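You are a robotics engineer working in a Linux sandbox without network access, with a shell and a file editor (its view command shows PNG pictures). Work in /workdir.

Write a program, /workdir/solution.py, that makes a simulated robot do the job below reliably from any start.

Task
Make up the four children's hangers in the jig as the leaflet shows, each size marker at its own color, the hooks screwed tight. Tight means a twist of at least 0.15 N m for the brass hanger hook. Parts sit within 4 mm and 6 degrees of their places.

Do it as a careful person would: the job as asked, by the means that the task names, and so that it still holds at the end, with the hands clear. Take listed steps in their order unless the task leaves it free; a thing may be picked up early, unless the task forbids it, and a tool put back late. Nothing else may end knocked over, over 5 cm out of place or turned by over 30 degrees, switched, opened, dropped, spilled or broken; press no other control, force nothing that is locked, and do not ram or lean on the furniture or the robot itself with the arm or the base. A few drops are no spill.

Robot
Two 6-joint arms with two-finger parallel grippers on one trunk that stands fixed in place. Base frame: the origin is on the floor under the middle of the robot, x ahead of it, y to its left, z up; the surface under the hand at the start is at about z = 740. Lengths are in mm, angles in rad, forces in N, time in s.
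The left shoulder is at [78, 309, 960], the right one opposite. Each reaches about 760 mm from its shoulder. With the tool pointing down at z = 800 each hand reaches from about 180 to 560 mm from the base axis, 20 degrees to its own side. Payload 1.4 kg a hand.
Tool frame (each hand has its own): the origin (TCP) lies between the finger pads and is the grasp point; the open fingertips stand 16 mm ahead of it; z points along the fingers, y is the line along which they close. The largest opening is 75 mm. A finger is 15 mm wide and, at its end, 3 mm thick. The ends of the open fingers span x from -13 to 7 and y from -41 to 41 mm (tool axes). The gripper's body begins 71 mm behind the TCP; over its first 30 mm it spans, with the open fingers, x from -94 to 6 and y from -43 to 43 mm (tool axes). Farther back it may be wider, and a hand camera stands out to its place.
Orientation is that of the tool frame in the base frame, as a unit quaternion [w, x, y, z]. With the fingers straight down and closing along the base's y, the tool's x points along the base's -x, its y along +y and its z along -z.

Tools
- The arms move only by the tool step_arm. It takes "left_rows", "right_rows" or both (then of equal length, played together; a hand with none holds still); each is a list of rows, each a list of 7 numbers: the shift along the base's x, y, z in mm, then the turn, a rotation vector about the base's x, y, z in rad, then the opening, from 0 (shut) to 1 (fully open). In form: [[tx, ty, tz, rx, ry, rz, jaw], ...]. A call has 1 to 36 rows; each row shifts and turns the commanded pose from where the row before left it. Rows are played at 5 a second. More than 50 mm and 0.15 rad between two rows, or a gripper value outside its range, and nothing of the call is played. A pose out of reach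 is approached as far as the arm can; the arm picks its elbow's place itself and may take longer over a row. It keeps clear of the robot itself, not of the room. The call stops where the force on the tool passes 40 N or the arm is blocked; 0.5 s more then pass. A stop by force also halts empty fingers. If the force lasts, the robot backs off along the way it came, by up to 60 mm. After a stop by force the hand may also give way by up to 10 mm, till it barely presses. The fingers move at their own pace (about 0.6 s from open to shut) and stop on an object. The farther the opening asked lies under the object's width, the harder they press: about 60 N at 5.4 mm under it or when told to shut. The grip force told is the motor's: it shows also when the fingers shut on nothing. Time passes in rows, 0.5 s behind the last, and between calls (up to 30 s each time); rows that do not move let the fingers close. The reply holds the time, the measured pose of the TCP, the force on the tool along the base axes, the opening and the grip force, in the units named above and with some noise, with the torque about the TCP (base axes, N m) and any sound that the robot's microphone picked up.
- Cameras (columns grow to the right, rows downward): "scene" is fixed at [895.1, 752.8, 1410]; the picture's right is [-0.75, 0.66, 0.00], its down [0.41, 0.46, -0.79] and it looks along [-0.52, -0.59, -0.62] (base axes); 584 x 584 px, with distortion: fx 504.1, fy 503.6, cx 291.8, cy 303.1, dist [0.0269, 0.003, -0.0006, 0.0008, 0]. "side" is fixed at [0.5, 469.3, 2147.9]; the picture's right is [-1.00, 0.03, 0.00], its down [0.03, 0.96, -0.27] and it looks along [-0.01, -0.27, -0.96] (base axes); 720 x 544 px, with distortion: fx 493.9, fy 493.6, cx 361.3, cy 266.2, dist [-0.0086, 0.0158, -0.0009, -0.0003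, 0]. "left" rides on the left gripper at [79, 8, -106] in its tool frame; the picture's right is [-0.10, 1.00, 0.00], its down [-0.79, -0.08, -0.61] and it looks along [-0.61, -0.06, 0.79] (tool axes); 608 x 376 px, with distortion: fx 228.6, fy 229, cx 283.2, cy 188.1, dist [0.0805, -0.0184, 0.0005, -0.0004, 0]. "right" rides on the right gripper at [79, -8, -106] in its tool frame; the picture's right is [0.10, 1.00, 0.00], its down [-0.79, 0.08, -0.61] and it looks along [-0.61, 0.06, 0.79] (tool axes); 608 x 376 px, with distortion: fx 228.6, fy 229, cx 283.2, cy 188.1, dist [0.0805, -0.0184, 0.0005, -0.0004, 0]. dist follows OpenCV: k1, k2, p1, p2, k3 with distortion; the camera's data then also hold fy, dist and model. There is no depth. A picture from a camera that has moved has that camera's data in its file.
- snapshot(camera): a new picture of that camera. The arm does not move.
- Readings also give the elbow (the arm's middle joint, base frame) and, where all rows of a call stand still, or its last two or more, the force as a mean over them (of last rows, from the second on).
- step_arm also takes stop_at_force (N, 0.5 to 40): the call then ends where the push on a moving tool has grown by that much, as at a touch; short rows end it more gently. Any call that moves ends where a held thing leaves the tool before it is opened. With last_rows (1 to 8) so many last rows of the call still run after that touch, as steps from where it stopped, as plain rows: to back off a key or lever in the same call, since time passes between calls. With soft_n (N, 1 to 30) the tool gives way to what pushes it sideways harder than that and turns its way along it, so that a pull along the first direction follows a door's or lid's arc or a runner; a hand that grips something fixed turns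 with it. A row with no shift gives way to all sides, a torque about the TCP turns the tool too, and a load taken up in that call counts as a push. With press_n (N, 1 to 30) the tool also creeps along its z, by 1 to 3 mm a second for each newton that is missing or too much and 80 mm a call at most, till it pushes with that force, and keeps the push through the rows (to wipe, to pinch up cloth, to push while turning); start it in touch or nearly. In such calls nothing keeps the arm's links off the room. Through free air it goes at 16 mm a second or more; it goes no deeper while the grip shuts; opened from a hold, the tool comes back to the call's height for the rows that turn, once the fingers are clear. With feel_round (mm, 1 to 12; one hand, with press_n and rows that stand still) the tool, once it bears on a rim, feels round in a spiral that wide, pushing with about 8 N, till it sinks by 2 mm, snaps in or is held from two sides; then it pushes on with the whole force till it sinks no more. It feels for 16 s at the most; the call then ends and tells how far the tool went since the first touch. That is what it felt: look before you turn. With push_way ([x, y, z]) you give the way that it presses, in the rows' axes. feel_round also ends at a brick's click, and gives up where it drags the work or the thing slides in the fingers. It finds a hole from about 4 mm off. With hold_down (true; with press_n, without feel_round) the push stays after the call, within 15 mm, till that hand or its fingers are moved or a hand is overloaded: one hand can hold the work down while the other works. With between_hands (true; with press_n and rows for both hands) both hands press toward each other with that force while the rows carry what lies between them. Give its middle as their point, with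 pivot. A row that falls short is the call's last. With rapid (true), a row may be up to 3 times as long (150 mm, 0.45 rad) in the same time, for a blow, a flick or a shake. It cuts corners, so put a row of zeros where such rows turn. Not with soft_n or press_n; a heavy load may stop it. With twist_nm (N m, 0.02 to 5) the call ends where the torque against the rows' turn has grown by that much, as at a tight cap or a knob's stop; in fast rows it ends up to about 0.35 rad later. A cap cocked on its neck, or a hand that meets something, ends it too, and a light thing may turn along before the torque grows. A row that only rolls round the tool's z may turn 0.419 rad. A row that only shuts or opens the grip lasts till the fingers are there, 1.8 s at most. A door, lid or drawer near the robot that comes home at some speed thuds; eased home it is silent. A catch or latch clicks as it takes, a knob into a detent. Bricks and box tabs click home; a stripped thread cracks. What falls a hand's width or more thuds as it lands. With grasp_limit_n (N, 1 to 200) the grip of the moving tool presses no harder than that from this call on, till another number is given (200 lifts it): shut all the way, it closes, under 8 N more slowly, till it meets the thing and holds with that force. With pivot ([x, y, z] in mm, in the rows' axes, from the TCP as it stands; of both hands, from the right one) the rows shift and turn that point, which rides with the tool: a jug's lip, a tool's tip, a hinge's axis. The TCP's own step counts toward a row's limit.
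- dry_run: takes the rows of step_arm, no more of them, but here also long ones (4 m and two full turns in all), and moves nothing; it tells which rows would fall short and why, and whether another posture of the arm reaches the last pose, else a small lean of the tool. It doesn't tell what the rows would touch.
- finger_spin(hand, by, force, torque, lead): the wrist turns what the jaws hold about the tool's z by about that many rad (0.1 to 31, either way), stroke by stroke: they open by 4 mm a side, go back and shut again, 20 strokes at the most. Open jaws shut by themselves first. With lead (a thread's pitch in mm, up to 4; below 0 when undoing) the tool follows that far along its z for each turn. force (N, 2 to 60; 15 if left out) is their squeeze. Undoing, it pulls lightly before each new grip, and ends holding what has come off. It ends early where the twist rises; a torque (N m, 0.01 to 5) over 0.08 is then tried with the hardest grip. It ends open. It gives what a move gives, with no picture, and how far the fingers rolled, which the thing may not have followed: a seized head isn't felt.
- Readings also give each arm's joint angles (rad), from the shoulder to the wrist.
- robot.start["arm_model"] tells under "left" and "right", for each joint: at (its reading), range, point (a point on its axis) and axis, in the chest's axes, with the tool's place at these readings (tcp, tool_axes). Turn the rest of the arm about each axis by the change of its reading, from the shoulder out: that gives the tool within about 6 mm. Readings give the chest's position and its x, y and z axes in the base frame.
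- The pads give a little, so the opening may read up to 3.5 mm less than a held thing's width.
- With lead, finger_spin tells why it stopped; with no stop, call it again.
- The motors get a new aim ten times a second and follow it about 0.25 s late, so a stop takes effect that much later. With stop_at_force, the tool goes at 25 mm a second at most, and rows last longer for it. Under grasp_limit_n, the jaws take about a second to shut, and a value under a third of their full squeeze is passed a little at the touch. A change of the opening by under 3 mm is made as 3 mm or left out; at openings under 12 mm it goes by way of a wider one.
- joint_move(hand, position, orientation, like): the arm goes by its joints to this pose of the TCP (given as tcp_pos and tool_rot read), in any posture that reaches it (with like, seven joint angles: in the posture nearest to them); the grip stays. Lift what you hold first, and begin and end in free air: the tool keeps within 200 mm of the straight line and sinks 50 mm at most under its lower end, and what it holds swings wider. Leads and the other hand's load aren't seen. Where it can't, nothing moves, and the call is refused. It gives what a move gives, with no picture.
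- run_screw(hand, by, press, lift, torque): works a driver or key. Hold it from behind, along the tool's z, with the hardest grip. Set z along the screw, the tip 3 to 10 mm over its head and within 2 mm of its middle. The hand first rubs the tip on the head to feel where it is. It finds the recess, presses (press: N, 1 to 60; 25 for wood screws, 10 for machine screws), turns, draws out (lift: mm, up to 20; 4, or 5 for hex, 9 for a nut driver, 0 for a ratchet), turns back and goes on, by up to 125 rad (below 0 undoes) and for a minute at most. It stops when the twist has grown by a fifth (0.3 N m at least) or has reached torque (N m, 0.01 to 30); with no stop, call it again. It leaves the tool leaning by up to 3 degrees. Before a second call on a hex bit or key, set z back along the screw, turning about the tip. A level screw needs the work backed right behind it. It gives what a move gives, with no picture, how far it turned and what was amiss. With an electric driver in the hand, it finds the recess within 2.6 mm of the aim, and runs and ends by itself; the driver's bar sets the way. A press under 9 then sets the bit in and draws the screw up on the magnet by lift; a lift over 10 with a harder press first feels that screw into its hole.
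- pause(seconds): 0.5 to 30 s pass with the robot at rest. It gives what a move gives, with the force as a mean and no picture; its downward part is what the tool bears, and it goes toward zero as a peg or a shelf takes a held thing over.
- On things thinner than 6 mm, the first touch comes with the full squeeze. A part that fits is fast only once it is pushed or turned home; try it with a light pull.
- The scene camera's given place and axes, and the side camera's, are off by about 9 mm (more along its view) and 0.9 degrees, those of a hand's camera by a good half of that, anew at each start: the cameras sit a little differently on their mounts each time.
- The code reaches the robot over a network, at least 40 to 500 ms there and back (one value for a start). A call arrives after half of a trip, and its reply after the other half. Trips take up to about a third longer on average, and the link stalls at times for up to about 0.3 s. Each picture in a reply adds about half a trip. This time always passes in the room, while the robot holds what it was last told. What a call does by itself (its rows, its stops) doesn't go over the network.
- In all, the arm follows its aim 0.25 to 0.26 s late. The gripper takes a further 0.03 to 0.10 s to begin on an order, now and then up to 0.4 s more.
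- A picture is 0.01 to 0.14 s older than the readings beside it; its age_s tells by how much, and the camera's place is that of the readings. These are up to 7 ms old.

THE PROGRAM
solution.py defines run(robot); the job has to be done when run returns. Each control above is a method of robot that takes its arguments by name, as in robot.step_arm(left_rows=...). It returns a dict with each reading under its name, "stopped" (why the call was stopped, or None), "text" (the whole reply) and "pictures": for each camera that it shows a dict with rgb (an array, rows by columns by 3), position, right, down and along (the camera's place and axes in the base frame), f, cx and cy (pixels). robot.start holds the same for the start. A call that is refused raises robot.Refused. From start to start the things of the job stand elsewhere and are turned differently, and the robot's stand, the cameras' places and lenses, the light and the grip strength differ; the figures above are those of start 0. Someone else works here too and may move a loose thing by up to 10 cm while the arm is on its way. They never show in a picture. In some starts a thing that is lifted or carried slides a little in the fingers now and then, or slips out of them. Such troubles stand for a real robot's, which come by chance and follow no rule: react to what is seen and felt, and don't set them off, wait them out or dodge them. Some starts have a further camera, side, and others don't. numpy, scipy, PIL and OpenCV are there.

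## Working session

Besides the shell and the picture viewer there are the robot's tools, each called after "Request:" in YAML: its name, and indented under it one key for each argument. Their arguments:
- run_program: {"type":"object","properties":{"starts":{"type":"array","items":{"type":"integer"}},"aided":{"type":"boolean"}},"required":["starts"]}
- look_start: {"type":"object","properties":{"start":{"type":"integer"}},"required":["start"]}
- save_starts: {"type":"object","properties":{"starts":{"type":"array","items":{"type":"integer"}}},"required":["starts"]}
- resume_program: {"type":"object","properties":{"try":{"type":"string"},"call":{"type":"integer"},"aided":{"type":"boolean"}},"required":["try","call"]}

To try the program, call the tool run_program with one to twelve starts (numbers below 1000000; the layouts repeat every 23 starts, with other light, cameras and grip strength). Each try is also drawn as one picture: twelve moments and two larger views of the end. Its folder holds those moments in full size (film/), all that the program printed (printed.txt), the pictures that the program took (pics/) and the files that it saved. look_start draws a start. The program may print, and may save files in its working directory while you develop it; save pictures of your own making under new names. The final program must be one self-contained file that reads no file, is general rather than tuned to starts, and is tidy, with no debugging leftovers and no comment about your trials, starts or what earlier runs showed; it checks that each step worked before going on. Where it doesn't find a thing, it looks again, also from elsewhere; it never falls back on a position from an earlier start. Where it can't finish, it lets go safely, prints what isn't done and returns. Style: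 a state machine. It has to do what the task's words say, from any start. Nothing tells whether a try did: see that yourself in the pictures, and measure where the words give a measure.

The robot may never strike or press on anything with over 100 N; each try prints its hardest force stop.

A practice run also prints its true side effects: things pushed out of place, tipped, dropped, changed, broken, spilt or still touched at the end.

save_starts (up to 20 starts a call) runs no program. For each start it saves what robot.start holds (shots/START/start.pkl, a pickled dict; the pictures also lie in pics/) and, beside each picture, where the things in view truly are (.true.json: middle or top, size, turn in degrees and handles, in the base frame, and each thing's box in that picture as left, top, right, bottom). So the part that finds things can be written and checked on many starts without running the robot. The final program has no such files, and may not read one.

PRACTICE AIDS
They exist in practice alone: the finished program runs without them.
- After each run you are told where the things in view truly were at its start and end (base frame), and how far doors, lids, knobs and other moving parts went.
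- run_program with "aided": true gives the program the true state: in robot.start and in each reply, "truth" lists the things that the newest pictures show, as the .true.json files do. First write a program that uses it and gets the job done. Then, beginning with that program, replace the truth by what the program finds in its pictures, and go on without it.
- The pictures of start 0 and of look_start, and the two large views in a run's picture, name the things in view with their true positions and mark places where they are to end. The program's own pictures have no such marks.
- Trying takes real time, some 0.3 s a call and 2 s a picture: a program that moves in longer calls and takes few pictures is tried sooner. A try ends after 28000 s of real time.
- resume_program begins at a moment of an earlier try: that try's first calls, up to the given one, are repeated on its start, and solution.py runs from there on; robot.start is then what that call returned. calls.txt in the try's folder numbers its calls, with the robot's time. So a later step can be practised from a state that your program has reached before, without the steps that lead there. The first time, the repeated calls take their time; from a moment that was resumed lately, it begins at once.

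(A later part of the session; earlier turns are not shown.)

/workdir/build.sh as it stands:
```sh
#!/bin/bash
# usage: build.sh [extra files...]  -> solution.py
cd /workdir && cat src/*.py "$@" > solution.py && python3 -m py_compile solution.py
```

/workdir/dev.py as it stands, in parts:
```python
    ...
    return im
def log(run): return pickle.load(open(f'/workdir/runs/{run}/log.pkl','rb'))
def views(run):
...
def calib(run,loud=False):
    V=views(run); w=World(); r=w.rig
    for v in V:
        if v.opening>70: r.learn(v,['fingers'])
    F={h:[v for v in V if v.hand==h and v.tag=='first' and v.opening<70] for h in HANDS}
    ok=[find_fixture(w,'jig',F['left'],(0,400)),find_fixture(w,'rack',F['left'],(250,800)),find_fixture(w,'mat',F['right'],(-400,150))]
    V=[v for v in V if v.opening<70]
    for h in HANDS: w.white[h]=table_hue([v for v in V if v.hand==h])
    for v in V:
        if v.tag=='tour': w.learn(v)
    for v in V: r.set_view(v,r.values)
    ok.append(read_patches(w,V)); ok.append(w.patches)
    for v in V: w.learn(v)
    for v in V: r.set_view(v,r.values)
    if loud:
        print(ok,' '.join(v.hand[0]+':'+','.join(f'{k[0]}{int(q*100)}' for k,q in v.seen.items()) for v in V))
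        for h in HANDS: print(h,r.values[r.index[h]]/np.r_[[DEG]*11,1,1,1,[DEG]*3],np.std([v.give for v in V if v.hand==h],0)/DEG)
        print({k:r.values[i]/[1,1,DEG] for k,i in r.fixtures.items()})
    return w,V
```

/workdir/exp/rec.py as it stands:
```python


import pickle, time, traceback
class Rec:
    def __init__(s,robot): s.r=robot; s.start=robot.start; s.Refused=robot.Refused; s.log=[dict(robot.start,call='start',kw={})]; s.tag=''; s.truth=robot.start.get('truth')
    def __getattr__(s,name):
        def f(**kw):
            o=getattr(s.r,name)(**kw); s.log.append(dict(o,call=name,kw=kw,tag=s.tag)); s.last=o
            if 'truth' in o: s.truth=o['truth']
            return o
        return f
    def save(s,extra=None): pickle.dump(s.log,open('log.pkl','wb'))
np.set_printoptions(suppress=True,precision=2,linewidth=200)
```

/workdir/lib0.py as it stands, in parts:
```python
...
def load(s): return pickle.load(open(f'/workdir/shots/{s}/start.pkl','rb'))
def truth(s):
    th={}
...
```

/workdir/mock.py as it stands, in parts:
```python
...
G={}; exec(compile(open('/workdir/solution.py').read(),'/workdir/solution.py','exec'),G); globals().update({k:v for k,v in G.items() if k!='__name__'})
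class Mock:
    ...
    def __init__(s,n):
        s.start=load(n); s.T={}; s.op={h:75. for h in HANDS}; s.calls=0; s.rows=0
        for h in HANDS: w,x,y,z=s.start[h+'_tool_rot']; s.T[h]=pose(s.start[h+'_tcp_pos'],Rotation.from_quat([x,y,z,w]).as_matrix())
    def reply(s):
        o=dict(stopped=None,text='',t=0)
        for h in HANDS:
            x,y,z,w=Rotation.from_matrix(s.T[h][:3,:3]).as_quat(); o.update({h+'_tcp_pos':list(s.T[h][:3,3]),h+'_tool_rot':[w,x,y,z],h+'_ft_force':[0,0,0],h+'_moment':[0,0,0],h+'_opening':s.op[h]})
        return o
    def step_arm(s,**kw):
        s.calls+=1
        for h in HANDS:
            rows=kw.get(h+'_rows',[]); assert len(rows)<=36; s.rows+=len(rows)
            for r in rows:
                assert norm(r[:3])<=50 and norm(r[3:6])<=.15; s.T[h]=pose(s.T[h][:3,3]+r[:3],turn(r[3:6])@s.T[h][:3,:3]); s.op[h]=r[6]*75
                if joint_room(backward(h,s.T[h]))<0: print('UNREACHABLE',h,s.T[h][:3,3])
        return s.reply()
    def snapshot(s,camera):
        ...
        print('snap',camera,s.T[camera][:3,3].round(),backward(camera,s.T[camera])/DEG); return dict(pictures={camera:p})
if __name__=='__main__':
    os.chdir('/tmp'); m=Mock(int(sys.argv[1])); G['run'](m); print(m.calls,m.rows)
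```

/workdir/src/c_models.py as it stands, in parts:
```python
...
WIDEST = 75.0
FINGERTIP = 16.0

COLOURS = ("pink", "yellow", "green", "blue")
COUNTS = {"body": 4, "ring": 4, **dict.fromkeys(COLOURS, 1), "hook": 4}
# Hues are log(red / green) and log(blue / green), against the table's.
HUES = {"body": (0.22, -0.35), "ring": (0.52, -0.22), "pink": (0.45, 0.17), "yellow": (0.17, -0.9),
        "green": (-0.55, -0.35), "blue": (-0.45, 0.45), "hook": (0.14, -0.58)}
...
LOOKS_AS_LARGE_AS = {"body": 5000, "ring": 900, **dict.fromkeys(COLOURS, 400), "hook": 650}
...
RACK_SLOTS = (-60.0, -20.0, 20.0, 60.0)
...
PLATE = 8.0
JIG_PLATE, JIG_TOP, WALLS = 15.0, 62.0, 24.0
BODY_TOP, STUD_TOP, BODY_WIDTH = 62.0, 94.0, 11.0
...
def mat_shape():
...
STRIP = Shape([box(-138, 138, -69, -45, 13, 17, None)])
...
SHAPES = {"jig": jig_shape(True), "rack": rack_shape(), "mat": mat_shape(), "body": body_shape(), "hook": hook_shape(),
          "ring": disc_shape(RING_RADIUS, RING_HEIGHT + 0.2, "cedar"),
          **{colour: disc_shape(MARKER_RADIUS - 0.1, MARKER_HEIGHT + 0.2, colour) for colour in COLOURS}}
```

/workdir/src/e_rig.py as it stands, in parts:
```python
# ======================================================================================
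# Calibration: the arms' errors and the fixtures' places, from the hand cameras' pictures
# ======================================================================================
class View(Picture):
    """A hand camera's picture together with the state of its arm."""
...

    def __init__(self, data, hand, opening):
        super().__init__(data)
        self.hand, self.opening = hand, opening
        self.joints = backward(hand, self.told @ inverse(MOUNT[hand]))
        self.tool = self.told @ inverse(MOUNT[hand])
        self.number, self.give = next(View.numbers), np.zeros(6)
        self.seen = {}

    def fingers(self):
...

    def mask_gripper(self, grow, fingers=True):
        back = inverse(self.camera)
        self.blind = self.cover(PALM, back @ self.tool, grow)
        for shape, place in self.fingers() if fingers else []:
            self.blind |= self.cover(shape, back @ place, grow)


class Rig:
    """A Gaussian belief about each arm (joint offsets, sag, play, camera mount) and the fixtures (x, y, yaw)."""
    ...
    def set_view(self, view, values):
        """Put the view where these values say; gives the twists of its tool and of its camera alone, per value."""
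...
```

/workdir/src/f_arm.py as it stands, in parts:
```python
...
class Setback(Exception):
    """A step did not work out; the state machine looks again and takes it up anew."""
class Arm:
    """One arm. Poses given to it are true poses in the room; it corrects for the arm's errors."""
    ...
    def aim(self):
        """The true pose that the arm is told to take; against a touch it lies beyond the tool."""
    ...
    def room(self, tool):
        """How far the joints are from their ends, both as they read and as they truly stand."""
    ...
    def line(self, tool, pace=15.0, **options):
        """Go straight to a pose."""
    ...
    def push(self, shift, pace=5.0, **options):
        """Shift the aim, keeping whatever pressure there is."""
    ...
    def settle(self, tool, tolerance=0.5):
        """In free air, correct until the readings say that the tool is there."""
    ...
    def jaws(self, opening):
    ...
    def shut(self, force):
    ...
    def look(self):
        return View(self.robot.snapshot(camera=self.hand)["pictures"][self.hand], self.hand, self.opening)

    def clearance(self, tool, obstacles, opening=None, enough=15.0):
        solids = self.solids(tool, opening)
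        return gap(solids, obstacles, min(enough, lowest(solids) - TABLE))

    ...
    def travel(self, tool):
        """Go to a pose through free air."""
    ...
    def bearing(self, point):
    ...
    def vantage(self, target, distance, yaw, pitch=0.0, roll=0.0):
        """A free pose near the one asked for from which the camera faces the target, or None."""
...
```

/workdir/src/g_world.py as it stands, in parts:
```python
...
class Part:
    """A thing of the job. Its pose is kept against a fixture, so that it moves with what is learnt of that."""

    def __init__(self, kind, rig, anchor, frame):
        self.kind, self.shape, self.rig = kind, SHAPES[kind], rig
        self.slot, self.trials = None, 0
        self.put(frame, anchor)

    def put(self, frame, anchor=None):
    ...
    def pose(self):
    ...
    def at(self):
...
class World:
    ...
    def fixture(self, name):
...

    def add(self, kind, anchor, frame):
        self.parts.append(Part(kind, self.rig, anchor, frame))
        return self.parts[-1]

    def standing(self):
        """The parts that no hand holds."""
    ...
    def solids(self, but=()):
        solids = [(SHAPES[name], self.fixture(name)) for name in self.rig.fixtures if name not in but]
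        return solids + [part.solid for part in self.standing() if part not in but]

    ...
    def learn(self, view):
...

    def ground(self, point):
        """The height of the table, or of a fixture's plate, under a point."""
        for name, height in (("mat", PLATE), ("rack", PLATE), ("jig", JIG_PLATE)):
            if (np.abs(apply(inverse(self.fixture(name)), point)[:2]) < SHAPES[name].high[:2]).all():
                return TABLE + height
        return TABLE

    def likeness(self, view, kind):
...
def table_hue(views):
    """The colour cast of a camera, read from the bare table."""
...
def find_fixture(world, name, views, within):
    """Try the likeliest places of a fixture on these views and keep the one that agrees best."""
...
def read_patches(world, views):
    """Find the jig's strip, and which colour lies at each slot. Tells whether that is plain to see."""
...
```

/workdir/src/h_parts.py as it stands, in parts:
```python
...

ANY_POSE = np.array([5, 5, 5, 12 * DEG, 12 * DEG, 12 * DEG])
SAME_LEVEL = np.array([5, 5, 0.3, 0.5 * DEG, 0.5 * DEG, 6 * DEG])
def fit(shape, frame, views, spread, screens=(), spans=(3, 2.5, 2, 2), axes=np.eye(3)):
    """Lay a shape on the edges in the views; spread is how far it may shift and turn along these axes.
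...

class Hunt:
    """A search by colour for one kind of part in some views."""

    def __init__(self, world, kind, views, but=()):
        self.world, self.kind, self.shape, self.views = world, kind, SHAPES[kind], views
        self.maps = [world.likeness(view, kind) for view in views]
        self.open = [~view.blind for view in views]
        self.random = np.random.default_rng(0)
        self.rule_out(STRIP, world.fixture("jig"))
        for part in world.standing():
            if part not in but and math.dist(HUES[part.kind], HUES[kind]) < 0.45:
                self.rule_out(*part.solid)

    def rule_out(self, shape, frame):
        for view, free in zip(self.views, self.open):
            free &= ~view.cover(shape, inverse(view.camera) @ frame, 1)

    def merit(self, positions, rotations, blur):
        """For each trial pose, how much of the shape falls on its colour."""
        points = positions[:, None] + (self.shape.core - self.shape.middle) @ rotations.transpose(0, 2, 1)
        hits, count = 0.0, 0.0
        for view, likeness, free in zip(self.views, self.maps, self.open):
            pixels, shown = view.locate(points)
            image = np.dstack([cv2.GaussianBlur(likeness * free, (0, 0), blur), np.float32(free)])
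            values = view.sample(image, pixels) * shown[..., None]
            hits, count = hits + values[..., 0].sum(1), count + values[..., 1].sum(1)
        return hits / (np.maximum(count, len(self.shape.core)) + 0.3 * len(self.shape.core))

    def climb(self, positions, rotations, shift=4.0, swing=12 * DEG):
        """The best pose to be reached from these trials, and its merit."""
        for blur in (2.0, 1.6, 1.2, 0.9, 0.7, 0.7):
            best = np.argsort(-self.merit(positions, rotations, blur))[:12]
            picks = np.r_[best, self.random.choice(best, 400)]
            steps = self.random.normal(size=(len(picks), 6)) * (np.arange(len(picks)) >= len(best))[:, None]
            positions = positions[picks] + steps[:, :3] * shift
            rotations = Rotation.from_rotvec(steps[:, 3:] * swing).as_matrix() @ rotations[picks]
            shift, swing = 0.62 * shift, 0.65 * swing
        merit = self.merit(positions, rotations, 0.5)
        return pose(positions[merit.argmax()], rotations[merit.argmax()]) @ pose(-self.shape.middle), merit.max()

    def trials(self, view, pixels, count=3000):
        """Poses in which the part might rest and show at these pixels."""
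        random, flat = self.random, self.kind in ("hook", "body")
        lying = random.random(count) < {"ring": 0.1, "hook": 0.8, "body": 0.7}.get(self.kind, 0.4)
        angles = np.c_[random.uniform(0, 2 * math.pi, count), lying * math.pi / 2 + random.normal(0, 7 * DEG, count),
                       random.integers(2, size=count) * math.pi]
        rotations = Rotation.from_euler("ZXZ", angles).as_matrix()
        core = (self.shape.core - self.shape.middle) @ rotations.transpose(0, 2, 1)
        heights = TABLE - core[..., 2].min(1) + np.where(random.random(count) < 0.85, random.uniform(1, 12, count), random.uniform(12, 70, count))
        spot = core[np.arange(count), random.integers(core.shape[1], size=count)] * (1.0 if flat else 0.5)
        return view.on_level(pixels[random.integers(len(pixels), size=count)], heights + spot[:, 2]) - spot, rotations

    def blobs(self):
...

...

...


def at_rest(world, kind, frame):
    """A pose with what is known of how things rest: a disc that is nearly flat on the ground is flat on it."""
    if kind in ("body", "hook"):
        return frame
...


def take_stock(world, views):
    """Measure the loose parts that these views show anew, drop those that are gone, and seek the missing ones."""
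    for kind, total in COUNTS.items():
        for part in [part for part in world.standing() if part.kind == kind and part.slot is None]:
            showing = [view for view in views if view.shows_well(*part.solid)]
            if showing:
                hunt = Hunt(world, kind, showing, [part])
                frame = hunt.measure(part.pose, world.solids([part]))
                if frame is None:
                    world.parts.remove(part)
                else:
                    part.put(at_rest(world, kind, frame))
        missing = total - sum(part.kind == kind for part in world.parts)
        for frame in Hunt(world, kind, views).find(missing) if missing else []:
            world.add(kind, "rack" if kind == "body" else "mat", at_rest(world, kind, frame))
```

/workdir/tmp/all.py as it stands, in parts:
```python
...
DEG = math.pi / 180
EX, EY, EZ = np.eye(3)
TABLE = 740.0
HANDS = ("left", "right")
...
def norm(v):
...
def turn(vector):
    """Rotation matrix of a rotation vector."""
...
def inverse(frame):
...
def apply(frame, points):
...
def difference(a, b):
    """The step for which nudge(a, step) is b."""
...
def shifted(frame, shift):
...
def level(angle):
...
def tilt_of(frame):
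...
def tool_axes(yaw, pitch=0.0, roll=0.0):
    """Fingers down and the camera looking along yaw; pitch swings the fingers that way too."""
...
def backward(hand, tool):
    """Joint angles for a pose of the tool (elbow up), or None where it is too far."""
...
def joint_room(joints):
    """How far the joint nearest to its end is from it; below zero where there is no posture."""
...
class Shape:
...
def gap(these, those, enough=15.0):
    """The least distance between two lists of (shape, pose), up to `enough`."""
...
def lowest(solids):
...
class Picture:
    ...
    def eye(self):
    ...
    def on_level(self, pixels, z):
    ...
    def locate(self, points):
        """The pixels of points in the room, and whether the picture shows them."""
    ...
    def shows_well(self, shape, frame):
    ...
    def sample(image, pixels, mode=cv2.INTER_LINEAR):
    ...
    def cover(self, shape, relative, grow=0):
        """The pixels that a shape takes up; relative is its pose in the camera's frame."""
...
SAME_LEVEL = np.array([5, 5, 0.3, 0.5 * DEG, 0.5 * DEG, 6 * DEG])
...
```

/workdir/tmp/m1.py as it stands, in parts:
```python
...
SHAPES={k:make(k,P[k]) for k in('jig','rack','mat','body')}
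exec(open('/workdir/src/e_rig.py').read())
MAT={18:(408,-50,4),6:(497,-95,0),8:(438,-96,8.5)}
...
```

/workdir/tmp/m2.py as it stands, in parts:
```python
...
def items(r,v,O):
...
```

```bash
cd /workdir && python3 - <<'E'
s=open('src/h_parts.py').read()
i=s.index('class Hunt:'); j=s.index('def at_rest')
s=s[:i]+'''class Hunt:
    """A search by colour and edges for one kind of part in some views."""

    def __init__(self, world, kind, views, but=()):
        self.world, self.kind, self.shape, self.screens = world, kind, SHAPES[kind], world.solids(but)
        self.maps = {view: world.likeness(view, kind) for view in views}
        self.open = {view: ~view.blind for view in views}
        self.random = np.random.default_rng(0)
        self.rule_out(STRIP, world.fixture("jig"))
        for part in world.standing():
            if part not in but and math.dist(HUES[part.kind], HUES[kind]) < 0.45:
                self.rule_out(*part.solid)

    def rule_out(self, shape, frame):
        for view, free in self.open.items():
            free &= ~view.cover(shape, inverse(view.camera) @ frame, 1)

    def nearest_views(self, point):
        """Up to four views that show the point from near by, and from different sides where there is a choice."""
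        around = point + 12 * np.vstack([np.eye(3), -np.eye(3)])
        rest, chosen = [view for view in self.maps if view.locate(around)[1].mean() > 0.6], []
        while rest and len(chosen) < 4:
            chosen.append(min(rest, key=lambda v: norm(v.eye - point) + sum(max(0, 90 - norm(v.eye - c.eye)) for c in chosen)))
            rest.remove(chosen[-1])
        return chosen

    def merit(self, views, positions, rotations, blur):
        """For each trial pose, how much of the shape falls on its colour."""
        points = positions[:, None] + (self.shape.core - self.shape.middle) @ rotations.transpose(0, 2, 1)
        hits, count = 0.0, 0.0
        for view in views:
            pixels, shown = view.locate(points)
            image = np.dstack([cv2.GaussianBlur(self.maps[view] * self.open[view], (0, 0), blur), np.float32(self.open[view])])
            values = view.sample(image, pixels) * shown[..., None]
            hits, count = hits + values[..., 0].sum(1), count + values[..., 1].sum(1)
        return hits / np.maximum(count, 0.7 * len(self.shape.core) * len(views))

    def climb(self, views, positions, rotations):
        """The best pose to be reached from these trials, and its merit."""
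        shift, swing = 4.0, 10 * DEG
        for blur in (2.0, 1.6, 1.2, 0.9, 0.7):
            best = np.argsort(-self.merit(views, positions, rotations, blur))[:12]
            picks = np.r_[best, self.random.choice(best, 350)]
            steps = self.random.normal(size=(len(picks), 6)) * (np.arange(len(picks)) >= len(best))[:, None]
            positions = positions[picks] + steps[:, :3] * shift
            rotations = Rotation.from_rotvec(steps[:, 3:] * swing).as_matrix() @ rotations[picks]
            shift, swing = 0.6 * shift, 0.65 * swing
        merit = self.merit(views, positions, rotations, 0.5)
        return pose(positions[merit.argmax()], rotations[merit.argmax()]) @ pose(-self.shape.middle), merit.max()

    def trials(self, view, pixels, tilt, count=1500):
        """Poses with about this tilt in which the part might rest and show at these pixels."""
        random = self.random
        angles = np.c_[random.uniform(0, 2 * math.pi, count), random.normal(tilt, 6 * DEG, count), random.normal(0, 8 * DEG, count)]
        rotations = Rotation.from_euler("ZXZ", angles).as_matrix()
        core = (self.shape.core - self.shape.middle) @ rotations.transpose(0, 2, 1)
        raised = np.where(random.random(count) < 0.85, random.uniform(1, 12, count), random.uniform(12, 70, count))
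        spot = core[np.arange(count), random.integers(core.shape[1], size=count)] * (0.5 if self.kind in DISCS else 1.0)
        heights = TABLE + raised + spot[:, 2] - core[..., 2].min(1)
        return view.on_level(pixels[random.integers(len(pixels), size=count)], heights) - spot, rotations

    def blobs(self):
        """Patches of the colour over the table that nothing known explains, the likeliest first."""
        found, usual = [], LOOKS_AS_LARGE_AS[self.kind]
        for view, likeness in self.maps.items():
            count, labels, stats, centres = cv2.connectedComponentsWithStats(np.uint8((likeness > 0.4) & self.open[view]))
            for label, place in zip(range(1, count), view.on_level(centres, TABLE + 12)[1:]):
                sight = place - view.eye
                area = stats[label, cv2.CC_STAT_AREA] * (sight @ view.camera[:3, 2]) ** 3 / norm(sight) / view.focal.prod()
                if 200 < place[0] < 850 and -480 < place[1] < 800 and norm(sight) < 560 and 0.2 * usual < area < 6 * usual:
                    rank = abs(math.log(area / usual)) + norm(sight) / 200 - likeness[labels == label].mean()
                    found.append((rank, view, place, np.argwhere(labels == label)[:, ::-1]))
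        return [blob[1:] for blob in sorted(found, key=lambda blob: blob[0])]

    def judge(self, views, frame, spans=(3, 2.5, 2, 2)):
        """A grade from 0 to 1 for how well edges and colours bear a pose out, and the fitted pose."""
        frame, agreed = fit(self.shape, frame, views, ANY_POSE, self.screens, spans)
        merit = self.merit(views, apply(frame, self.shape.middle)[None], frame[None, :3, :3], 0.5)[0]
        possible = -5 < lowest([(self.shape, frame)]) - TABLE < 110
        return possible * (agreed or 0.0) * min(1.0, 0.2 + merit / 0.7), frame

    def measure(self, frame):
        """The best grade and pose near this one; a disc is tried at other tilts too."""
        centre = apply(frame, self.shape.middle)
        views = self.nearest_views(centre)
        if not views:
            return 0.0, frame
        results = [self.judge(views, frame)]
        if self.kind in DISCS and (results[0][0] < 0.8 or tilt_of(frame) > 5 * DEG):
            tilts = (22,) if self.kind == "ring" else (30, 60, 90)
            axes = [np.eye(3)] + [turn(level(k * math.pi / 3) * t * DEG) for t in tilts for k in range(3 if t == 90 else 6)]
            rough = [self.judge(views[:3], pose(centre, rotation), (3, 2)) for rotation in axes]
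            results += [self.judge(views, start) for _, start in [rough[0]] + sorted(rough[1:], key=lambda r: -r[0])[:2]]
        return max(results, key=lambda result: result[0] + 0.03 * abs(result[1][2, 2]) * (self.kind in DISCS))

    def find(self, wanted):
        """Grades and poses of up to so many parts that are not yet known."""
        found, failed = [], []
        for view, place, pixels in self.blobs():
            while sum(grade > SURE for grade, _ in found) < wanted and len(failed) < 6 + 3 * wanted:
                pixels = pixels[self.open[view][pixels[:, 1], pixels[:, 0]]]
                if len(pixels) < 14 or sum(norm(place - other) < 25 for other in failed) > 1:
                    break
                views = [view] + [other for other in self.nearest_views(place) if other is not view][:3]
                tilts = (0,) if self.kind in DISCS else (0, math.pi / 2, -math.pi / 2)
                climbs = [self.climb(views, *self.trials(view, pixels, tilt)) for tilt in tilts]
                enough = max(0.25, 0.75 * max(merit for _, merit in climbs))
                grade, frame = max([(0.0, None)] + [self.measure(frame) for frame, merit in climbs if merit > enough], key=lambda r: r[0])
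                if grade < PLAUSIBLE:
                    failed.append(place)
                    break
                found.append((grade, frame))
                self.rule_out(self.shape, frame)
        return sorted(found, key=lambda result: -result[0])[:wanted]


'''+s[j:]
i=s.index('def take_stock')
s=s[:i]+'''def take_stock(world, views):
    """Measure the loose parts that these views show anew, drop those that are gone, and seek the missing ones."""
    for kind, total in COUNTS.items():
        for part in [part for part in world.standing() if part.kind == kind and part.slot is None]:
            showing = [view for view in views if view.shows_well(*part.solid)]
            if showing:
                part.grade, frame = Hunt(world, kind, showing, [part]).measure(part.pose)
                part.put(at_rest(world, kind, frame))
                if part.grade < PLAUSIBLE:
                    world.parts.remove(part)
        own = [part for part in world.parts if part.kind == kind]
        missing = total - sum(part.grade > SURE for part in own)
        for grade, frame in Hunt(world, kind, views).find(missing) if missing > 0 else []:
            own.append(world.add(kind, "rack" if kind == "body" else "mat", at_rest(world, kind, frame), grade))
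        for part in sorted(own, key=lambda part: -part.grade)[total:]:
            world.parts.remove(part)
'''
def sub(a,b):
    global s; assert a in s,a; s=s.replace(a,b,1)
sub('ANY_POSE =','PLAUSIBLE, SURE = 0.42, 0.62\nANY_POSE =')
sub('if kind in ("body", "hook"):','if kind not in DISCS:')
open('src/h_parts.py','w').write(s)
s=open('src/g_world.py').read()
sub('def __init__(self, kind, rig, anchor, frame):','def __init__(self, kind, rig, anchor, frame, grade):')
sub('self.slot, self.trials = None, 0','self.grade, self.slot, self.trials = grade, None, 0')
sub('''def add(self, kind, anchor, frame):
        self.parts.append(Part(kind, self.rig, anchor, frame))''','''def add(self, kind, anchor, frame, grade=0.0):
        self.parts.append(Part(kind, self.rig, anchor, frame, grade))''')
open('src/g_world.py','w').write(s)
s=open('src/c_models.py').read()
sub('COUNTS =','DISCS = ("ring",) + COLOURS\nCOUNTS =')
open('src/c_models.py','w').write(s)
s=open('dev.py').read()
sub('''    V=[v for v in V if v.opening<70]
''','''    O=[v for v in V if v.opening>70]; V=[v for v in V if v.opening<70]
''')
sub('''    for v in V: r.set_view(v,r.values)
    if loud''','''    for v in O: r.learn(v,['fingers'])
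    for v in V: r.set_view(v,r.values)
    if loud''')
s+='''
def cached(run):
    f=f'/workdir/tmp/cal_{run}.pkl'
    if os.path.exists(f):
        st,gives=pickle.load(open(f,'rb')); w=World(); V=[v for v in views(run) if v.opening<70]
        vars(w.rig).update(st['rig']); w.rig.shapes={n:SHAPES[n] for n in w.rig.fixtures}; w.white=st['white']; w.patches=st['patches']
        for v,(g,seen) in zip(V,gives): v.give=g; v.seen=seen; w.rig.set_view(v,w.rig.values); v.mask_gripper(3)
        return w,V
    w,V=calib(run); pickle.dump((dict(rig={k:q for k,q in vars(w.rig).items() if k!='shapes'},white=w.white,patches=w.patches),[(v.give,v.seen) for v in V]),open(f,'wb')); return w,V
'''
open('dev.py','w').write(s)
E
cat > tmp/t5.py <<'E'
import sys; sys.path.insert(0,'/workdir')
from dev import *
ims=[]
for s in map(int,sys.argv[1:]):
    w,V=cached(f'009_start{s}'); T=truth(s)
    for y in RACK_SLOTS: w.add('body','rack',w.fixture('rack')@pose((0,y,PLATE)))
    t0=time.time(); take_stock(w,[v for v in V if min(v.seen.values())>.4]); print(s,time.time()-t0)
    off=np.median([p.at-min([t for t in T if p.kind in t['name']],key=lambda t:norm(p.at-t['centre']))['centre'] for p in w.parts[4:]],0)
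    for p in w.parts:
        t=min([t for t in T if p.kind in t['name']],key=lambda t:norm(p.at-t['centre'])); print(p.kind,round(p.grade,2),(p.at-t['centre']-off).round().astype(int),round(tilt_of(p.pose)/DEG),t['tilt'],end=' | ')
    print()
E
export OMP_NUM_THREADS=1; python3 tmp/t5.py 0 1 > tmp/o1 2>&1 & python3 tmp/t5.py 7 16; wait; cat tmp/o1
```

```text
7 5.786466360092163
body 0.94 [3 1 1] 0 0 | body 0.98 [2 2 1] 0 0 | body 0.92 [2 2 1] 0 0 | body 0.78 [4 1 2] 1 0 | ring 0.97 [1 1 1] 0 0 | ring 0.96 [0 0 1] 0 0 | ring 0.93 [0 1 0] 13 15 | ring 0.92 [0 0 0] 23 23 | pink 0.92 [0 0 0] 0 0 | yellow 0.96 [1 0 0] 0 0 | green 0.84 [-1  0  0] 0 0 | blue 0.95 [0 0 0] 0 0 | hook 0.88 [-1 -1  0] 96 96 | hook 0.82 [ 2 -1 -1] 95 95 | hook 0.72 [ 16 -87  -5] 88 95 | hook 0.7 [ 1 -1 -1] 95 95 | 
16 10.043751001358032
body 0.74 [-9  3  0] 1 0 | body 0.6 [-10   3   0] 1 0 | body 0.8 [-11   2   3] 0 0 | body 0.62 [-11   1   1] 1 0 | ring 0.92 [-1  1  0] 0 0 | ring 0.85 [4 1 0] 0 0 | ring 0.85 [ 1 -1  0] 0 0 | ring 0.83 [-1 -1  0] 0 0 | pink 0.83 [1 0 0] 0 0 | yellow 0.78 [-2 -1  0] 0 0 | green 0.49 [2 0 0] 0 0 | blue 0.75 [-1  0  0] 0 0 | hook 0.77 [-28 -43  36] 1 90 | hook 0.66 [1 1 0] 94 95 | hook 0.65 [ 3  0 -1] 89 90 | hook 0.62 [-1  1 -1] 102 102 | 
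0 6.2940638065338135
body 0.76 [10  1  0] 1 0 | body 0.65 [10  1  1] 1 0 | body 0.76 [11  1  2] 1 0 | body 0.78 [12  1  2] 1 0 | ring 0.95 [-1  1  0] 0 0 | ring 0.94 [0 2 0] 0 0 | ring 0.94 [0 0 0] 0 0 | ring 0.87 [-2 -3 -2] 16 16 | pink 0.82 [-2  0  0] 0 0 | yellow 0.7 [ 2  1 -1] 90 90 | green 0.83 [-4  0  0] 0 0 | blue 0.88 [0 3 0] 0 0 | hook 0.84 [ 0 -1 -2] 0 0 | hook 0.78 [ 1  0 -2] 0 0 | hook 0.67 [-2 -1  1] 95 95 | hook 0.66 [ 55 -47  -1] 97 95 | 
1 11.148668766021729
body 0.82 [22  3  1] 0 0 | body 0.9 [18 43  3] 0 0 | body 0.88 [20 42  3] 1 0 | body 0.82 [22 42  2] 0 0 | ring 0.94 [2 0 2] 0 0 | ring 0.91 [-4  6  0] 17 18 | ring 0.88 [-8 -1  0] 27 27 | ring 0.79 [4 6 0] 25 25 | pink 0.89 [-4  2  1] 0 0 | yellow 0.76 [5 0 0] 31 31 | green 0.69 [-4  0  0] 9 0 | blue 0.91 [-1  1  1] 0 0 | hook 0.92 [ 2 -5  0] 88 87 | hook 0.68 [  1 -11   0] 95 95 | hook 0.66 [ 49 -24  -2] 97 95 | hook 0.48 [-5 -4 -1] 91 95 | 
```

```bash
cd /workdir && python3 - <<'E'
def edit(f):
    global s,cur
    cur=f; s=open(f).read()
def sub(a,b):
    global s; assert a in s,(cur,a); s=s.replace(a,b,1); open(cur,'w').write(s)
edit('src/e_rig.py')
sub('def __init__(self, data, hand, opening):','def __init__(self, data, hand, opening, load=None):')
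sub('self.hand, self.opening = hand, opening','self.hand, self.opening, self.load = hand, opening, load')
sub('''    def mask_gripper(self, grow, fingers=True):
''','''    def mask_gripper(self, grow, fingers=True, load=True):
''')
sub('''            self.blind |= self.cover(shape, back @ place, grow)
''','''            self.blind |= self.cover(shape, back @ place, grow)
        if load and self.load:
            self.blind |= self.cover(self.load[0], back @ self.tool @ self.load[1], grow + 3)
''')
edit('src/c_models.py')
sub('STRIP =','PEGS_ALONE = Shape(mat_shape().pieces[1:])\nSTRIP =')
edit('src/g_world.py')
sub('''[(SHAPES[name], self.fixture(name)) for name in self.rig.fixtures if name not in but]''','''[(PEGS_ALONE if name == "mat" else SHAPES[name], self.fixture(name)) for name in self.rig.fixtures if name not in but]''')
sub('''    def ground(self, point):
        """The height of the table, or of a fixture's plate, under a point."""
        for name, height in (("mat", PLATE), ("rack", PLATE), ("jig", JIG_PLATE)):
            if (np.abs(apply(inverse(self.fixture(name)), point)[:2]) < SHAPES[name].high[:2]).all():
                return TABLE + height
        return TABLE
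''','''    def ground(self, points, rim=0.0):
        """The height of the table, or of a fixture's plate, under points; plates count as wider by `rim`."""
        heights = np.full(np.shape(points)[:-1], TABLE)
        for name in self.rig.fixtures:
            over = (np.abs(apply(inverse(self.fixture(name)), points)[..., :2]) < SHAPES[name].high[:2] + rim).all(-1)
            heights = np.where(over, TABLE + (JIG_PLATE if name == "jig" else PLATE), heights)
        return heights

    def headroom(self, solids):
        """How high above the ground the lowest of these solids is."""
        points = np.vstack([apply(frame, shape.points) for shape, frame in solids])
        points = points[points[:, 2] < points[:, 2].min() + JIG_PLATE]
        return float((points[:, 2] - self.ground(points, 1.5)).min())
''')
edit('src/f_arm.py')
sub('min(enough, lowest(solids) - TABLE))','min(enough, self.world.headroom(solids)))')
sub('''        return View(self.robot.snapshot(camera=self.hand)["pictures"][self.hand], self.hand, self.opening)
''','''        data = self.robot.snapshot(camera=self.hand)["pictures"][self.hand]
        return View(data, self.hand, self.opening, self.held and (self.held.shape, self.hold))

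    def observe(self):
        """A picture that is aligned with the fixtures."""
        view = self.look()
        self.world.learn(view)
        return view
''')
E
cat > src/i_grips.py <<'E'


# ======================================================================================
# Ways to take hold of a part
# ======================================================================================

class Grip:
    """A pose of the tool at a part, with the opening to come with and the width that the fingers will meet."""

    def __init__(self, part, tool, opening, width, cost):
        self.part, self.tool, self.opening, self.width, self.cost = part, tool, opening, width, cost
        self.hold = inverse(tool) @ part.pose


def pad_at(point, axes, depth):
    """The tool's pose with this point between its pads, so far behind the fingertips."""
    return pose(point - axes @ (-0.5, 0, FINGERTIP - depth), axes)


def body_grips(part):
    for flip, pitch, aside in itertools.product((0, math.pi), (0, 8, 16, 24, 32, 38), (0, 12)):
        tool = pad_at(level(flip) * -aside + EZ * (BODY_TOP - 7), tool_axes(flip, pitch * DEG), 5)
        yield Grip(part, part.pose @ tool, 28.0, BODY_WIDTH, pitch / 8 + aside / 6)


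def disc_grips(part, pitches=(0, 10, 20, 28, 35)):
    """Across the rim, with the fingertips near the lower face."""
    radius, half = part.shape.high[0], part.shape.high[2]
    for yaw, pitch, raised in itertools.product(np.arange(0, 360, 15) * DEG, pitches, (0, 2)):
        tool = pad_at(EZ * (min(0.0, 6.0 - half) + raised), tool_axes(yaw, pitch * DEG), 3.3 + 0.02 * pitch)
        for spare in (16, 9):
            yield Grip(part, part.pose @ tool, 2 * radius + spare, 2 * radius, pitch / 10 + raised + (16 - spare) / 5)


def strain(arm, tool):
    """A cost for a pose that is awkward for the arm."""
    joints = backward(arm.hand, tool)
    return 0.35 * abs(joints[5]) + 0.1 / (arm.room(tool) + 0.02)


def best_grip(arm, grips, usable=lambda grip: True):
    """The cheapest grip that the arm can reach from above with room round the fingers, or None."""
    world, ranked, best = arm.world, [], (np.inf, None)
    for grip in grips:
        if joint_room(backward(arm.hand, grip.tool)) > arm.margin and min(arm.room(shifted(grip.tool, EZ * z)) for z in (0, HOVER)) > arm.margin:
            ranked.append((grip.cost + strain(arm, grip.tool), grip))
    for cost, grip in sorted(ranked, key=lambda pair: pair[0]):
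        if cost > best[0]:
            break
        obstacles = world.solids([grip.part])
        if world.headroom(arm.solids(grip.tool, grip.opening) + arm.solids(grip.tool, grip.width)) < 0.3:
            continue
        free = min(gap(arm.solids(shifted(grip.tool, EZ * z), grip.opening), obstacles, 6.0) for z in (0, 12, HOVER))
        free = min(free, gap(arm.solids(grip.tool, (grip.opening + grip.width) / 2)[:2], obstacles, 6.0) + 1)
        cost += 0.12 * (6.0 - free) ** 2
        if free > 0.5 and cost < best[0] and usable(grip):
            best = cost, grip
    return best[1]
E
cat > src/j_skills.py <<'E'


# ======================================================================================
# Looking closely, picking up and putting down
# ======================================================================================

IN_FINGERS = np.array([4, 0.4, 3, 1.5 * DEG, 10 * DEG, 1.5 * DEG])


def look_round(arm, point, distance=210.0, sides=(-40, 40)):
    """Aligned views of a point from several sides."""
    views = []
    for side in sides:
        tool = arm.vantage(point, distance, arm.bearing(point) + side * DEG, 8 * DEG)
        if tool is not None:
            arm.travel(tool)
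            views.append(arm.observe())
    return views


def look_again(arm, part):
    """Measure a part once more from where the hand is; it has to be about where it was."""
    view = arm.observe()
    frame, agreed = fit(*part.solid, [view], SAME_LEVEL, arm.world.solids([part]), (5, 3, 2, 2))
    if (agreed or 0) < 0.35:
        raise Setback("the %s is not where it was" % part.kind)
    moved = apply(frame, part.shape.middle) - part.at
    print("  again", part.kind, agreed, moved, view.seen)
    part.put(shifted(part.pose, moved) if part.kind in DISCS else frame)


def look_at_load(arm, view=None):
    """Measure how the held part sits in the fingers."""
    view = view or arm.observe()
    view.mask_gripper(2, load=False)
    frame, agreed = fit(arm.held.shape, view.tool @ arm.hold, [view], IN_FINGERS, (), (7, 4, 3, 2, 2), view.tool[:3, :3])
    print("  load", agreed, difference(inverse(view.tool) @ frame, arm.hold) / [1, 1, 1, DEG, DEG, DEG], (inverse(view.tool) @ frame)[:3, 3], arm.opening)
    if (agreed or 0) < 0.35:
        raise Setback("the %s does not sit in the fingers as it should" % arm.held.kind)
    arm.hold = inverse(view.tool) @ frame
    view.load = arm.held.shape, arm.hold
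    view.mask_gripper(3)


def descend(arm, tool, height=8.0):
    """Come down on a pose; the last piece begins from a corrected place."""
    above = shifted(tool, EZ * height)
    arm.line(above)
    arm.settle(above)
    return arm.push(-EZ * height, 4.0, rest=1)


def pick(arm, grip, force, lift=HOVER):
    part = grip.part
    arm.jaws(grip.opening)
    hover = shifted(grip.tool, EZ * HOVER)
    arm.travel(hover)
    look_again(arm, part)
    descend(arm, part.pose @ inverse(grip.hold), part.shape.high[2] * 2 + 2 if part.kind in DISCS else 14.0)
    print("  at grip", difference(arm.tool, part.pose @ inverse(grip.hold)) / [1, 1, 1, DEG, DEG, DEG], arm.force)
    arm.shut(force)
    if not -3.5 < arm.opening - grip.width < 2.5:
        raise Setback("the fingers missed the %s" % part.kind)
    arm.held, arm.hold = part, inverse(arm.tool) @ part.pose
    arm.hold[1, 3] = grip.hold[1, 3]
    arm.push(EZ * lift, 10.0, rest=1)
    print("  lifted", arm.opening, arm.force)


def let_go(arm, anchor, spare=14.0, lift=HOVER):
    part, frame = arm.held, arm.tool @ arm.hold
    arm.jaws(arm.opening + spare)
    arm.held = None
    part.put(frame, anchor)
    arm.push(EZ * lift, 10.0, rest=1)
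E
sed -i 's/^FINGERTIP = 16.0/FINGERTIP = 16.0\nHOVER = 40.0/' src/c_models.py
cat > exp/state.py <<'E'


def dump(w,robot,name):
    n=len(robot.log)-1+getattr(robot,'base',0)
    pickle.dump(dict(rig={k:q for k,q in vars(w.rig).items() if k!='shapes'},world={k:q for k,q in vars(w).items() if k not in('rig','arms','parts','unknown')},
      parts=[{k:q for k,q in vars(p).items() if k not in('shape','rig')} for p in w.parts],n=n,number=next(View.numbers),
      arms={h:dict({k:q for k,q in vars(a).items() if k not in('robot','world','rig','held')},held=w.parts.index(a.held) if a.held else None) for h,a in w.arms.items()}),open(f'state_{n}_{name}.pkl','wb'))
    print('CHECKPOINT',n,name,round(robot.log[-1].get('t',0) or 0))
def restore(w,robot,f):
    s=pickle.load(open(f,'rb')); vars(w.rig).update(s['rig']); w.rig.shapes={n:SHAPES[n] for n in w.rig.fixtures}; vars(w).update(s['world']); w.unknown=[]
    for d in s['parts']:
        p=Part.__new__(Part); vars(p).update(d,shape=SHAPES[d['kind']],rig=w.rig); w.parts.append(p)
    for h,d in s['arms'].items():
        if h in w.arms: vars(w.arms[h]).update(d); w.arms[h].held=None if d['held'] is None else w.parts[d['held']]
    View.numbers=itertools.count(s['number']+1); robot.base=s['n']
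def show(a,b): return difference(a,b)/[1,1,1,DEG,DEG,DEG]
def survey(robot,w,A):
    V=[]; O=[]
    for h in HANDS:
        a=A[h]; robot.tag='first'; O.append(View(robot.start['pictures'][h],h,a.opening))
        for y in {'left':(520,380,230),'right':(-200,-60,60)}[h]:
            a.travel(a.vantage(np.array([420,y,TABLE]),330,0))
            if a.jaw>1: O.append(a.look()); a.shut(20)
            V.append(a.look())
        robot.tag='tour'
        for y,yaw,pitch,roll in {'left':[(480,70,0,0),(480,30,20,20),(400,-20,-12,-15),(200,-70,5,-10),(60,-45,25,0),(200,-10,-12,18),(200,60,5,0),(300,0,30,0)],'right':[(120,75,10,0),(100,40,25,15),(-60,25,-12,-18),(-100,75,0,0),(-100,0,25,0),(-200,-20,-10,18),(-150,-70,5,0),(-80,-40,20,-15)]}[h]:
            p=a.vantage(np.array([460,y,TABLE]),290,yaw*DEG,pitch*DEG,roll*DEG)
            if p is not None: a.travel(p); V.append(a.look())
        a.travel(PARK[h])
    for v in O: w.rig.learn(v,['fingers'])
    F={h:[v for v in V if v.hand==h][:3] for h in HANDS}
    print([find_fixture(w,'jig',F['left'],(0,400)),find_fixture(w,'rack',F['left'],(250,800)),find_fixture(w,'mat',F['right'],(-400,150))])
    for v in V: w.learn(v)
    for h in HANDS: w.white[h]=table_hue([v for v in V if v.hand==h])
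    for v in V: w.rig.set_view(v,w.rig.values)
    print(read_patches(w,V),w.patches)
    for v in O: w.rig.learn(v,['fingers'])
    for v in V: w.learn(v)
    for v in V: w.rig.set_view(v,w.rig.values)
    for y in RACK_SLOTS: w.add('body','rack',w.fixture('rack')@pose((0,y,PLATE)))
    take_stock(w,[v for v in V if min(v.seen.values(),default=0)>.4]); w.unknown=[]
    for p in w.parts: print(p.kind,p.at.round(),round(tilt_of(p.pose)/DEG),round(p.grade,2),end=' | ')
    print()
    for a in A.values(): a.margin=0.06
PARK={h:pose((230,{'left':480,'right':-280}[h],1000),tool_axes(0)) for h in HANDS}
E
cat > exp/e6.py <<'E'
def run(robot):
    robot=Rec(robot); w=World(); A={h:Arm(robot,h,w) for h in HANDS}; L=A['left']
    try:
        survey(robot,w,A); dump(w,robot,'surveyed')
        for k,x in enumerate((-33,33)):
            robot.tag='pick'
            b=min([p for p in w.parts if p.kind=='body' and p.slot is None],key=lambda p:p.at[1])
            take_stock(w,look_round(L,b.at+EZ*10,230))
            g=best_grip(L,body_grips(b)); print('grip',g.cost,g.tool[:3,3])
            pick(L,g,40,60); look_at_load(L)
            robot.tag='seat'
            T=max([w.fixture('jig')@pose((x,0,15),turn(EZ*f*math.pi/2))@inverse(L.hold) for f in(1,-1)],key=L.room)
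            L.travel(shifted(T,EZ*45)); v=L.observe(); look_at_load(L,v)
            T=max([w.fixture('jig')@pose((x,0,15),turn(EZ*f*math.pi/2))@inverse(L.hold) for f in(1,-1)],key=L.room)
            L.line(shifted(T,EZ*30)); L.settle(shifted(T,EZ*30))
            for d in (10,8,4,4,4,3,3,3):
                L.push(-EZ*d,4,rest=2); print('cmd',(L.aim[:3,3]-T[:3,3]),'is',L.tool[:3,3]-T[:3,3],L.force)
                if L.tool[2,3]-L.aim[2,3]>4: break
            L.observe(); let_go(L,'jig'); b.slot=k+1
            robot.tag='seated'; V=[L.observe()]+look_round(L,b.at+EZ*20,180,(-70,-30,30,70))
            f,q=fit(*b.solid,V,ANY_POSE,w.solids([b])); b.put(f); print('body in jig',q,show(pose((x,0,15),turn(EZ*np.sign(b.local[1,0])*math.pi/2)),b.local))
            dump(w,robot,'body')
    except Exception: traceback.print_exc()
    finally: robot.save()
E
./build.sh exp/rec.py exp/state.py exp/e6.py && echo ok
```

```text
ok
```

Request:
run_program:
  starts: [18]
  aided: true

```text
start 18: the program ran to its end; ended at 107 s after 50 calls; force stops 0; side effects: none; picture: runs/010_start18/film.png
truly, at the start (base frame, mm): hanger jig middle [453.0, 272.0, 771.0], turned 95.0 degrees; hanger body middle [447.0, 604.0, 795.0], turned -9.0 degrees; cedar ring middle [400.0, -159.0, 752.0], turned -177.0 degrees; pink size marker middle [410.0, -59.0, 756.0], turned 74.0 degrees; hanger body middle [441.0, 565.0, 795.0], turned -9.0 degrees; cedar ring middle [339.0, -20.0, 752.0], turned 94.0 degrees; yellow size marker middle [285.0, 68.0, 752.0], turned 11.0 degrees; hanger body middle [434.0, 525.0, 795.0], turned -9.0 degrees; cedar ring middle [344.0, -86.0, 752.0], turned 94.0 degrees; green size marker middle [469.0, -197.0, 750.0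], turned -175.0 degrees; hanger body middle [428.0, 486.0, 795.0], turned -9.0 degrees; cedar ring middle [337.0, -149.0, 752.0], turned 161.0 degrees; blue size marker middle [407.0, -15.0, 756.0], turned -86.0 degrees; brass hanger hook middle [472.0, 56.0, 788.0], turned 4.0 degrees; brass hanger hook middle [477.0, -9.0, 788.0], turned 4.0 degrees; brass hanger hook middle [482.0, -75.0, 788.0], turned 4.0 degrees
truly, at the end (base frame, mm): hanger jig middle [453.0, 272.0, 771.0], turned 95.0 degrees; hanger body middle [447.0, 604.0, 795.0], turned -9.0 degrees; cedar ring middle [400.0, -159.0, 752.0], turned -177.0 degrees; pink size marker middle [410.0, -59.0, 756.0], turned 74.0 degrees; hanger body middle [441.0, 565.0, 795.0], turned -9.0 degrees; cedar ring middle [339.0, -20.0, 752.0], turned 94.0 degrees; yellow size marker middle [285.0, 68.0, 752.0], turned 11.0 degrees; hanger body middle [434.0, 525.0, 795.0], turned -9.0 degrees; cedar ring middle [344.0, -86.0, 752.0], turned 94.0 degrees; green size marker middle [469.0, -197.0, 750.0], turned -175.0 degrees; hanger body middle [428.0, 486.0, 795.0], turned -9.0 degrees; cedar ring middle [337.0, -149.0, 752.0], turned 161.0 degrees; blue size marker middle [407.0, -15.0, 756.0], turned -86.0 degrees; brass hanger hook middle [472.0, 56.0, 788.0], turned 4.0 degrees; brass hanger hook middle [477.0, -9.0, 788.0], turned 4.0 degrees; brass hanger hook middle [482.0, -75.0, 788.0], turned 4.0 degrees
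[True, True, True]
True ['pink', 'yellow', 'green', 'blue']
body [426. 488. 796.] 1 0.79 | body [433. 528. 795.] 0 0.76 | body [438. 567. 797.] 0 0.73 | body [445. 606. 797.] 1 0.67 | ring [ 336. -149.  753.] 0 0.96 | ring [338. -19. 753.] 0 0.96 | ring [ 398. -158.  753.] 0 0.94 | ring [343. -85. 753.] 0 0.93 | pink [409. -58. 756.] 0 0.95 | yellow [283.  69. 751.] 27 0.93 | green [ 468. -197.  749.] 89 0.78 | blue [406. -14. 756.] 0 0.94 | hook [476.  -9. 786.] 0 0.93 | hook [ 485. -140.  786.] 0 0.9 | hook [471.  57. 786.] 0 0.89 | hook [481. -75. 785.] 0 0.88 | 
Traceback (most recent call last):
  File "solution.py", line 1591, in run
    survey(robot,w,A); dump(w,robot,'surveyed')
                       ~~~~^^^^^^^^^^^^^^^^^^^^
  File "solution.py", line 1546, in dump
    n=len(robot.log)-1+getattr(robot,'base',0)
      ~~~~~~~~~~~~~~~~^~~~~~~~~~~~~~~~~~~~~~~~
TypeError: unsupported operand type(s) for +: 'int' and 'function'
```

```bash
cd /workdir && sed -i "s/s.tag='';/s.tag=''; s.base=0;/" exp/rec.py && sed -i "s/getattr(robot,'base',0)/robot.base/" exp/state.py && cat > replay.py <<'E'
# replay a recorded try under the built solution.py, then go on with the kinematic mock (pictures stale)
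import sys,os; sys.path.insert(0,'/workdir')
from mock import *
class Replay(Mock):
    def __init__(s,run):
        s.L=pickle.load(open(f'/workdir/runs/{run}/log.pkl','rb')); s.start=s.L[0]; s.i=0; s.T={}; s.op={}; s.calls=s.rows=0; s.take(s.start)
    def take(s,e):
        for h in HANDS:
            if h+'_tool_rot' in e: w,x,y,z=e[h+'_tool_rot']; s.T[h]=pose(e[h+'_tcp_pos'],Rotation.from_quat([x,y,z,w]).as_matrix()); s.op[h]=e[h+'_opening']
        return e
    def nxt(s,name,kw):
        if s.i is not None and s.i+1<len(s.L) and s.L[s.i+1]['call']==name: s.i+=1; return s.take(s.L[s.i])
        if s.i is not None: print('== replay ends at',s.i); s.i=None
    def step_arm(s,**kw): return s.nxt('step_arm',kw) or Mock.step_arm(s,**kw)
    def snapshot(s,**kw): return s.nxt('snapshot',kw) or Mock.snapshot(s,**kw)
    def __getattr__(s,name): return lambda **kw: s.nxt(name,kw) or s.reply()
if __name__=='__main__':
    os.chdir('/tmp'); G['run'](Replay(sys.argv[1]))
E
./build.sh exp/rec.py exp/state.py exp/e6.py && python3 replay.py 010_start18 2>&1 | tail -12
```

```text
  File "/workdir/solution.py", line 1480, in look_again
    raise Setback("the %s is not where it was" % part.kind)
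Setback: the body is not where it was
[True, True, True]
True ['pink', 'yellow', 'green', 'blue']
body [426. 488. 796.] 1 0.79 | body [433. 528. 795.] 0 0.76 | body [438. 567. 797.] 0 0.73 | body [445. 606. 797.] 1 0.67 | ring [ 336. -149.  753.] 0 0.96 | ring [338. -19. 753.] 0 0.96 | ring [ 398. -158.  753.] 0 0.94 | ring [343. -85. 753.] 0 0.93 | pink [409. -58. 756.] 0 0.95 | yellow [283.  69. 751.] 27 0.93 | green [ 468. -197.  749.] 89 0.78 | blue [406. -14. 756.] 0 0.94 | hook [476.  -9. 786.] 0 0.93 | hook [ 485. -140.  786.] 0 0.9 | hook [471.  57. 786.] 0 0.89 | hook [481. -75. 785.] 0 0.88 | 
CHECKPOINT 50 surveyed 106
== replay ends at 50
snap left [406. 499. 910.] [-28.83  31.32  79.48  63.08  83.11 -38.88]
snap left [415. 471. 911.] [-28.39  29.46  82.32  61.82  93.47  40.92]
grip 0.0 [426.1  488.23 815.7 ]
snap left [427. 489. 856.] [-25.08  44.79  70.47  65.59  87.36 -31.89]
```

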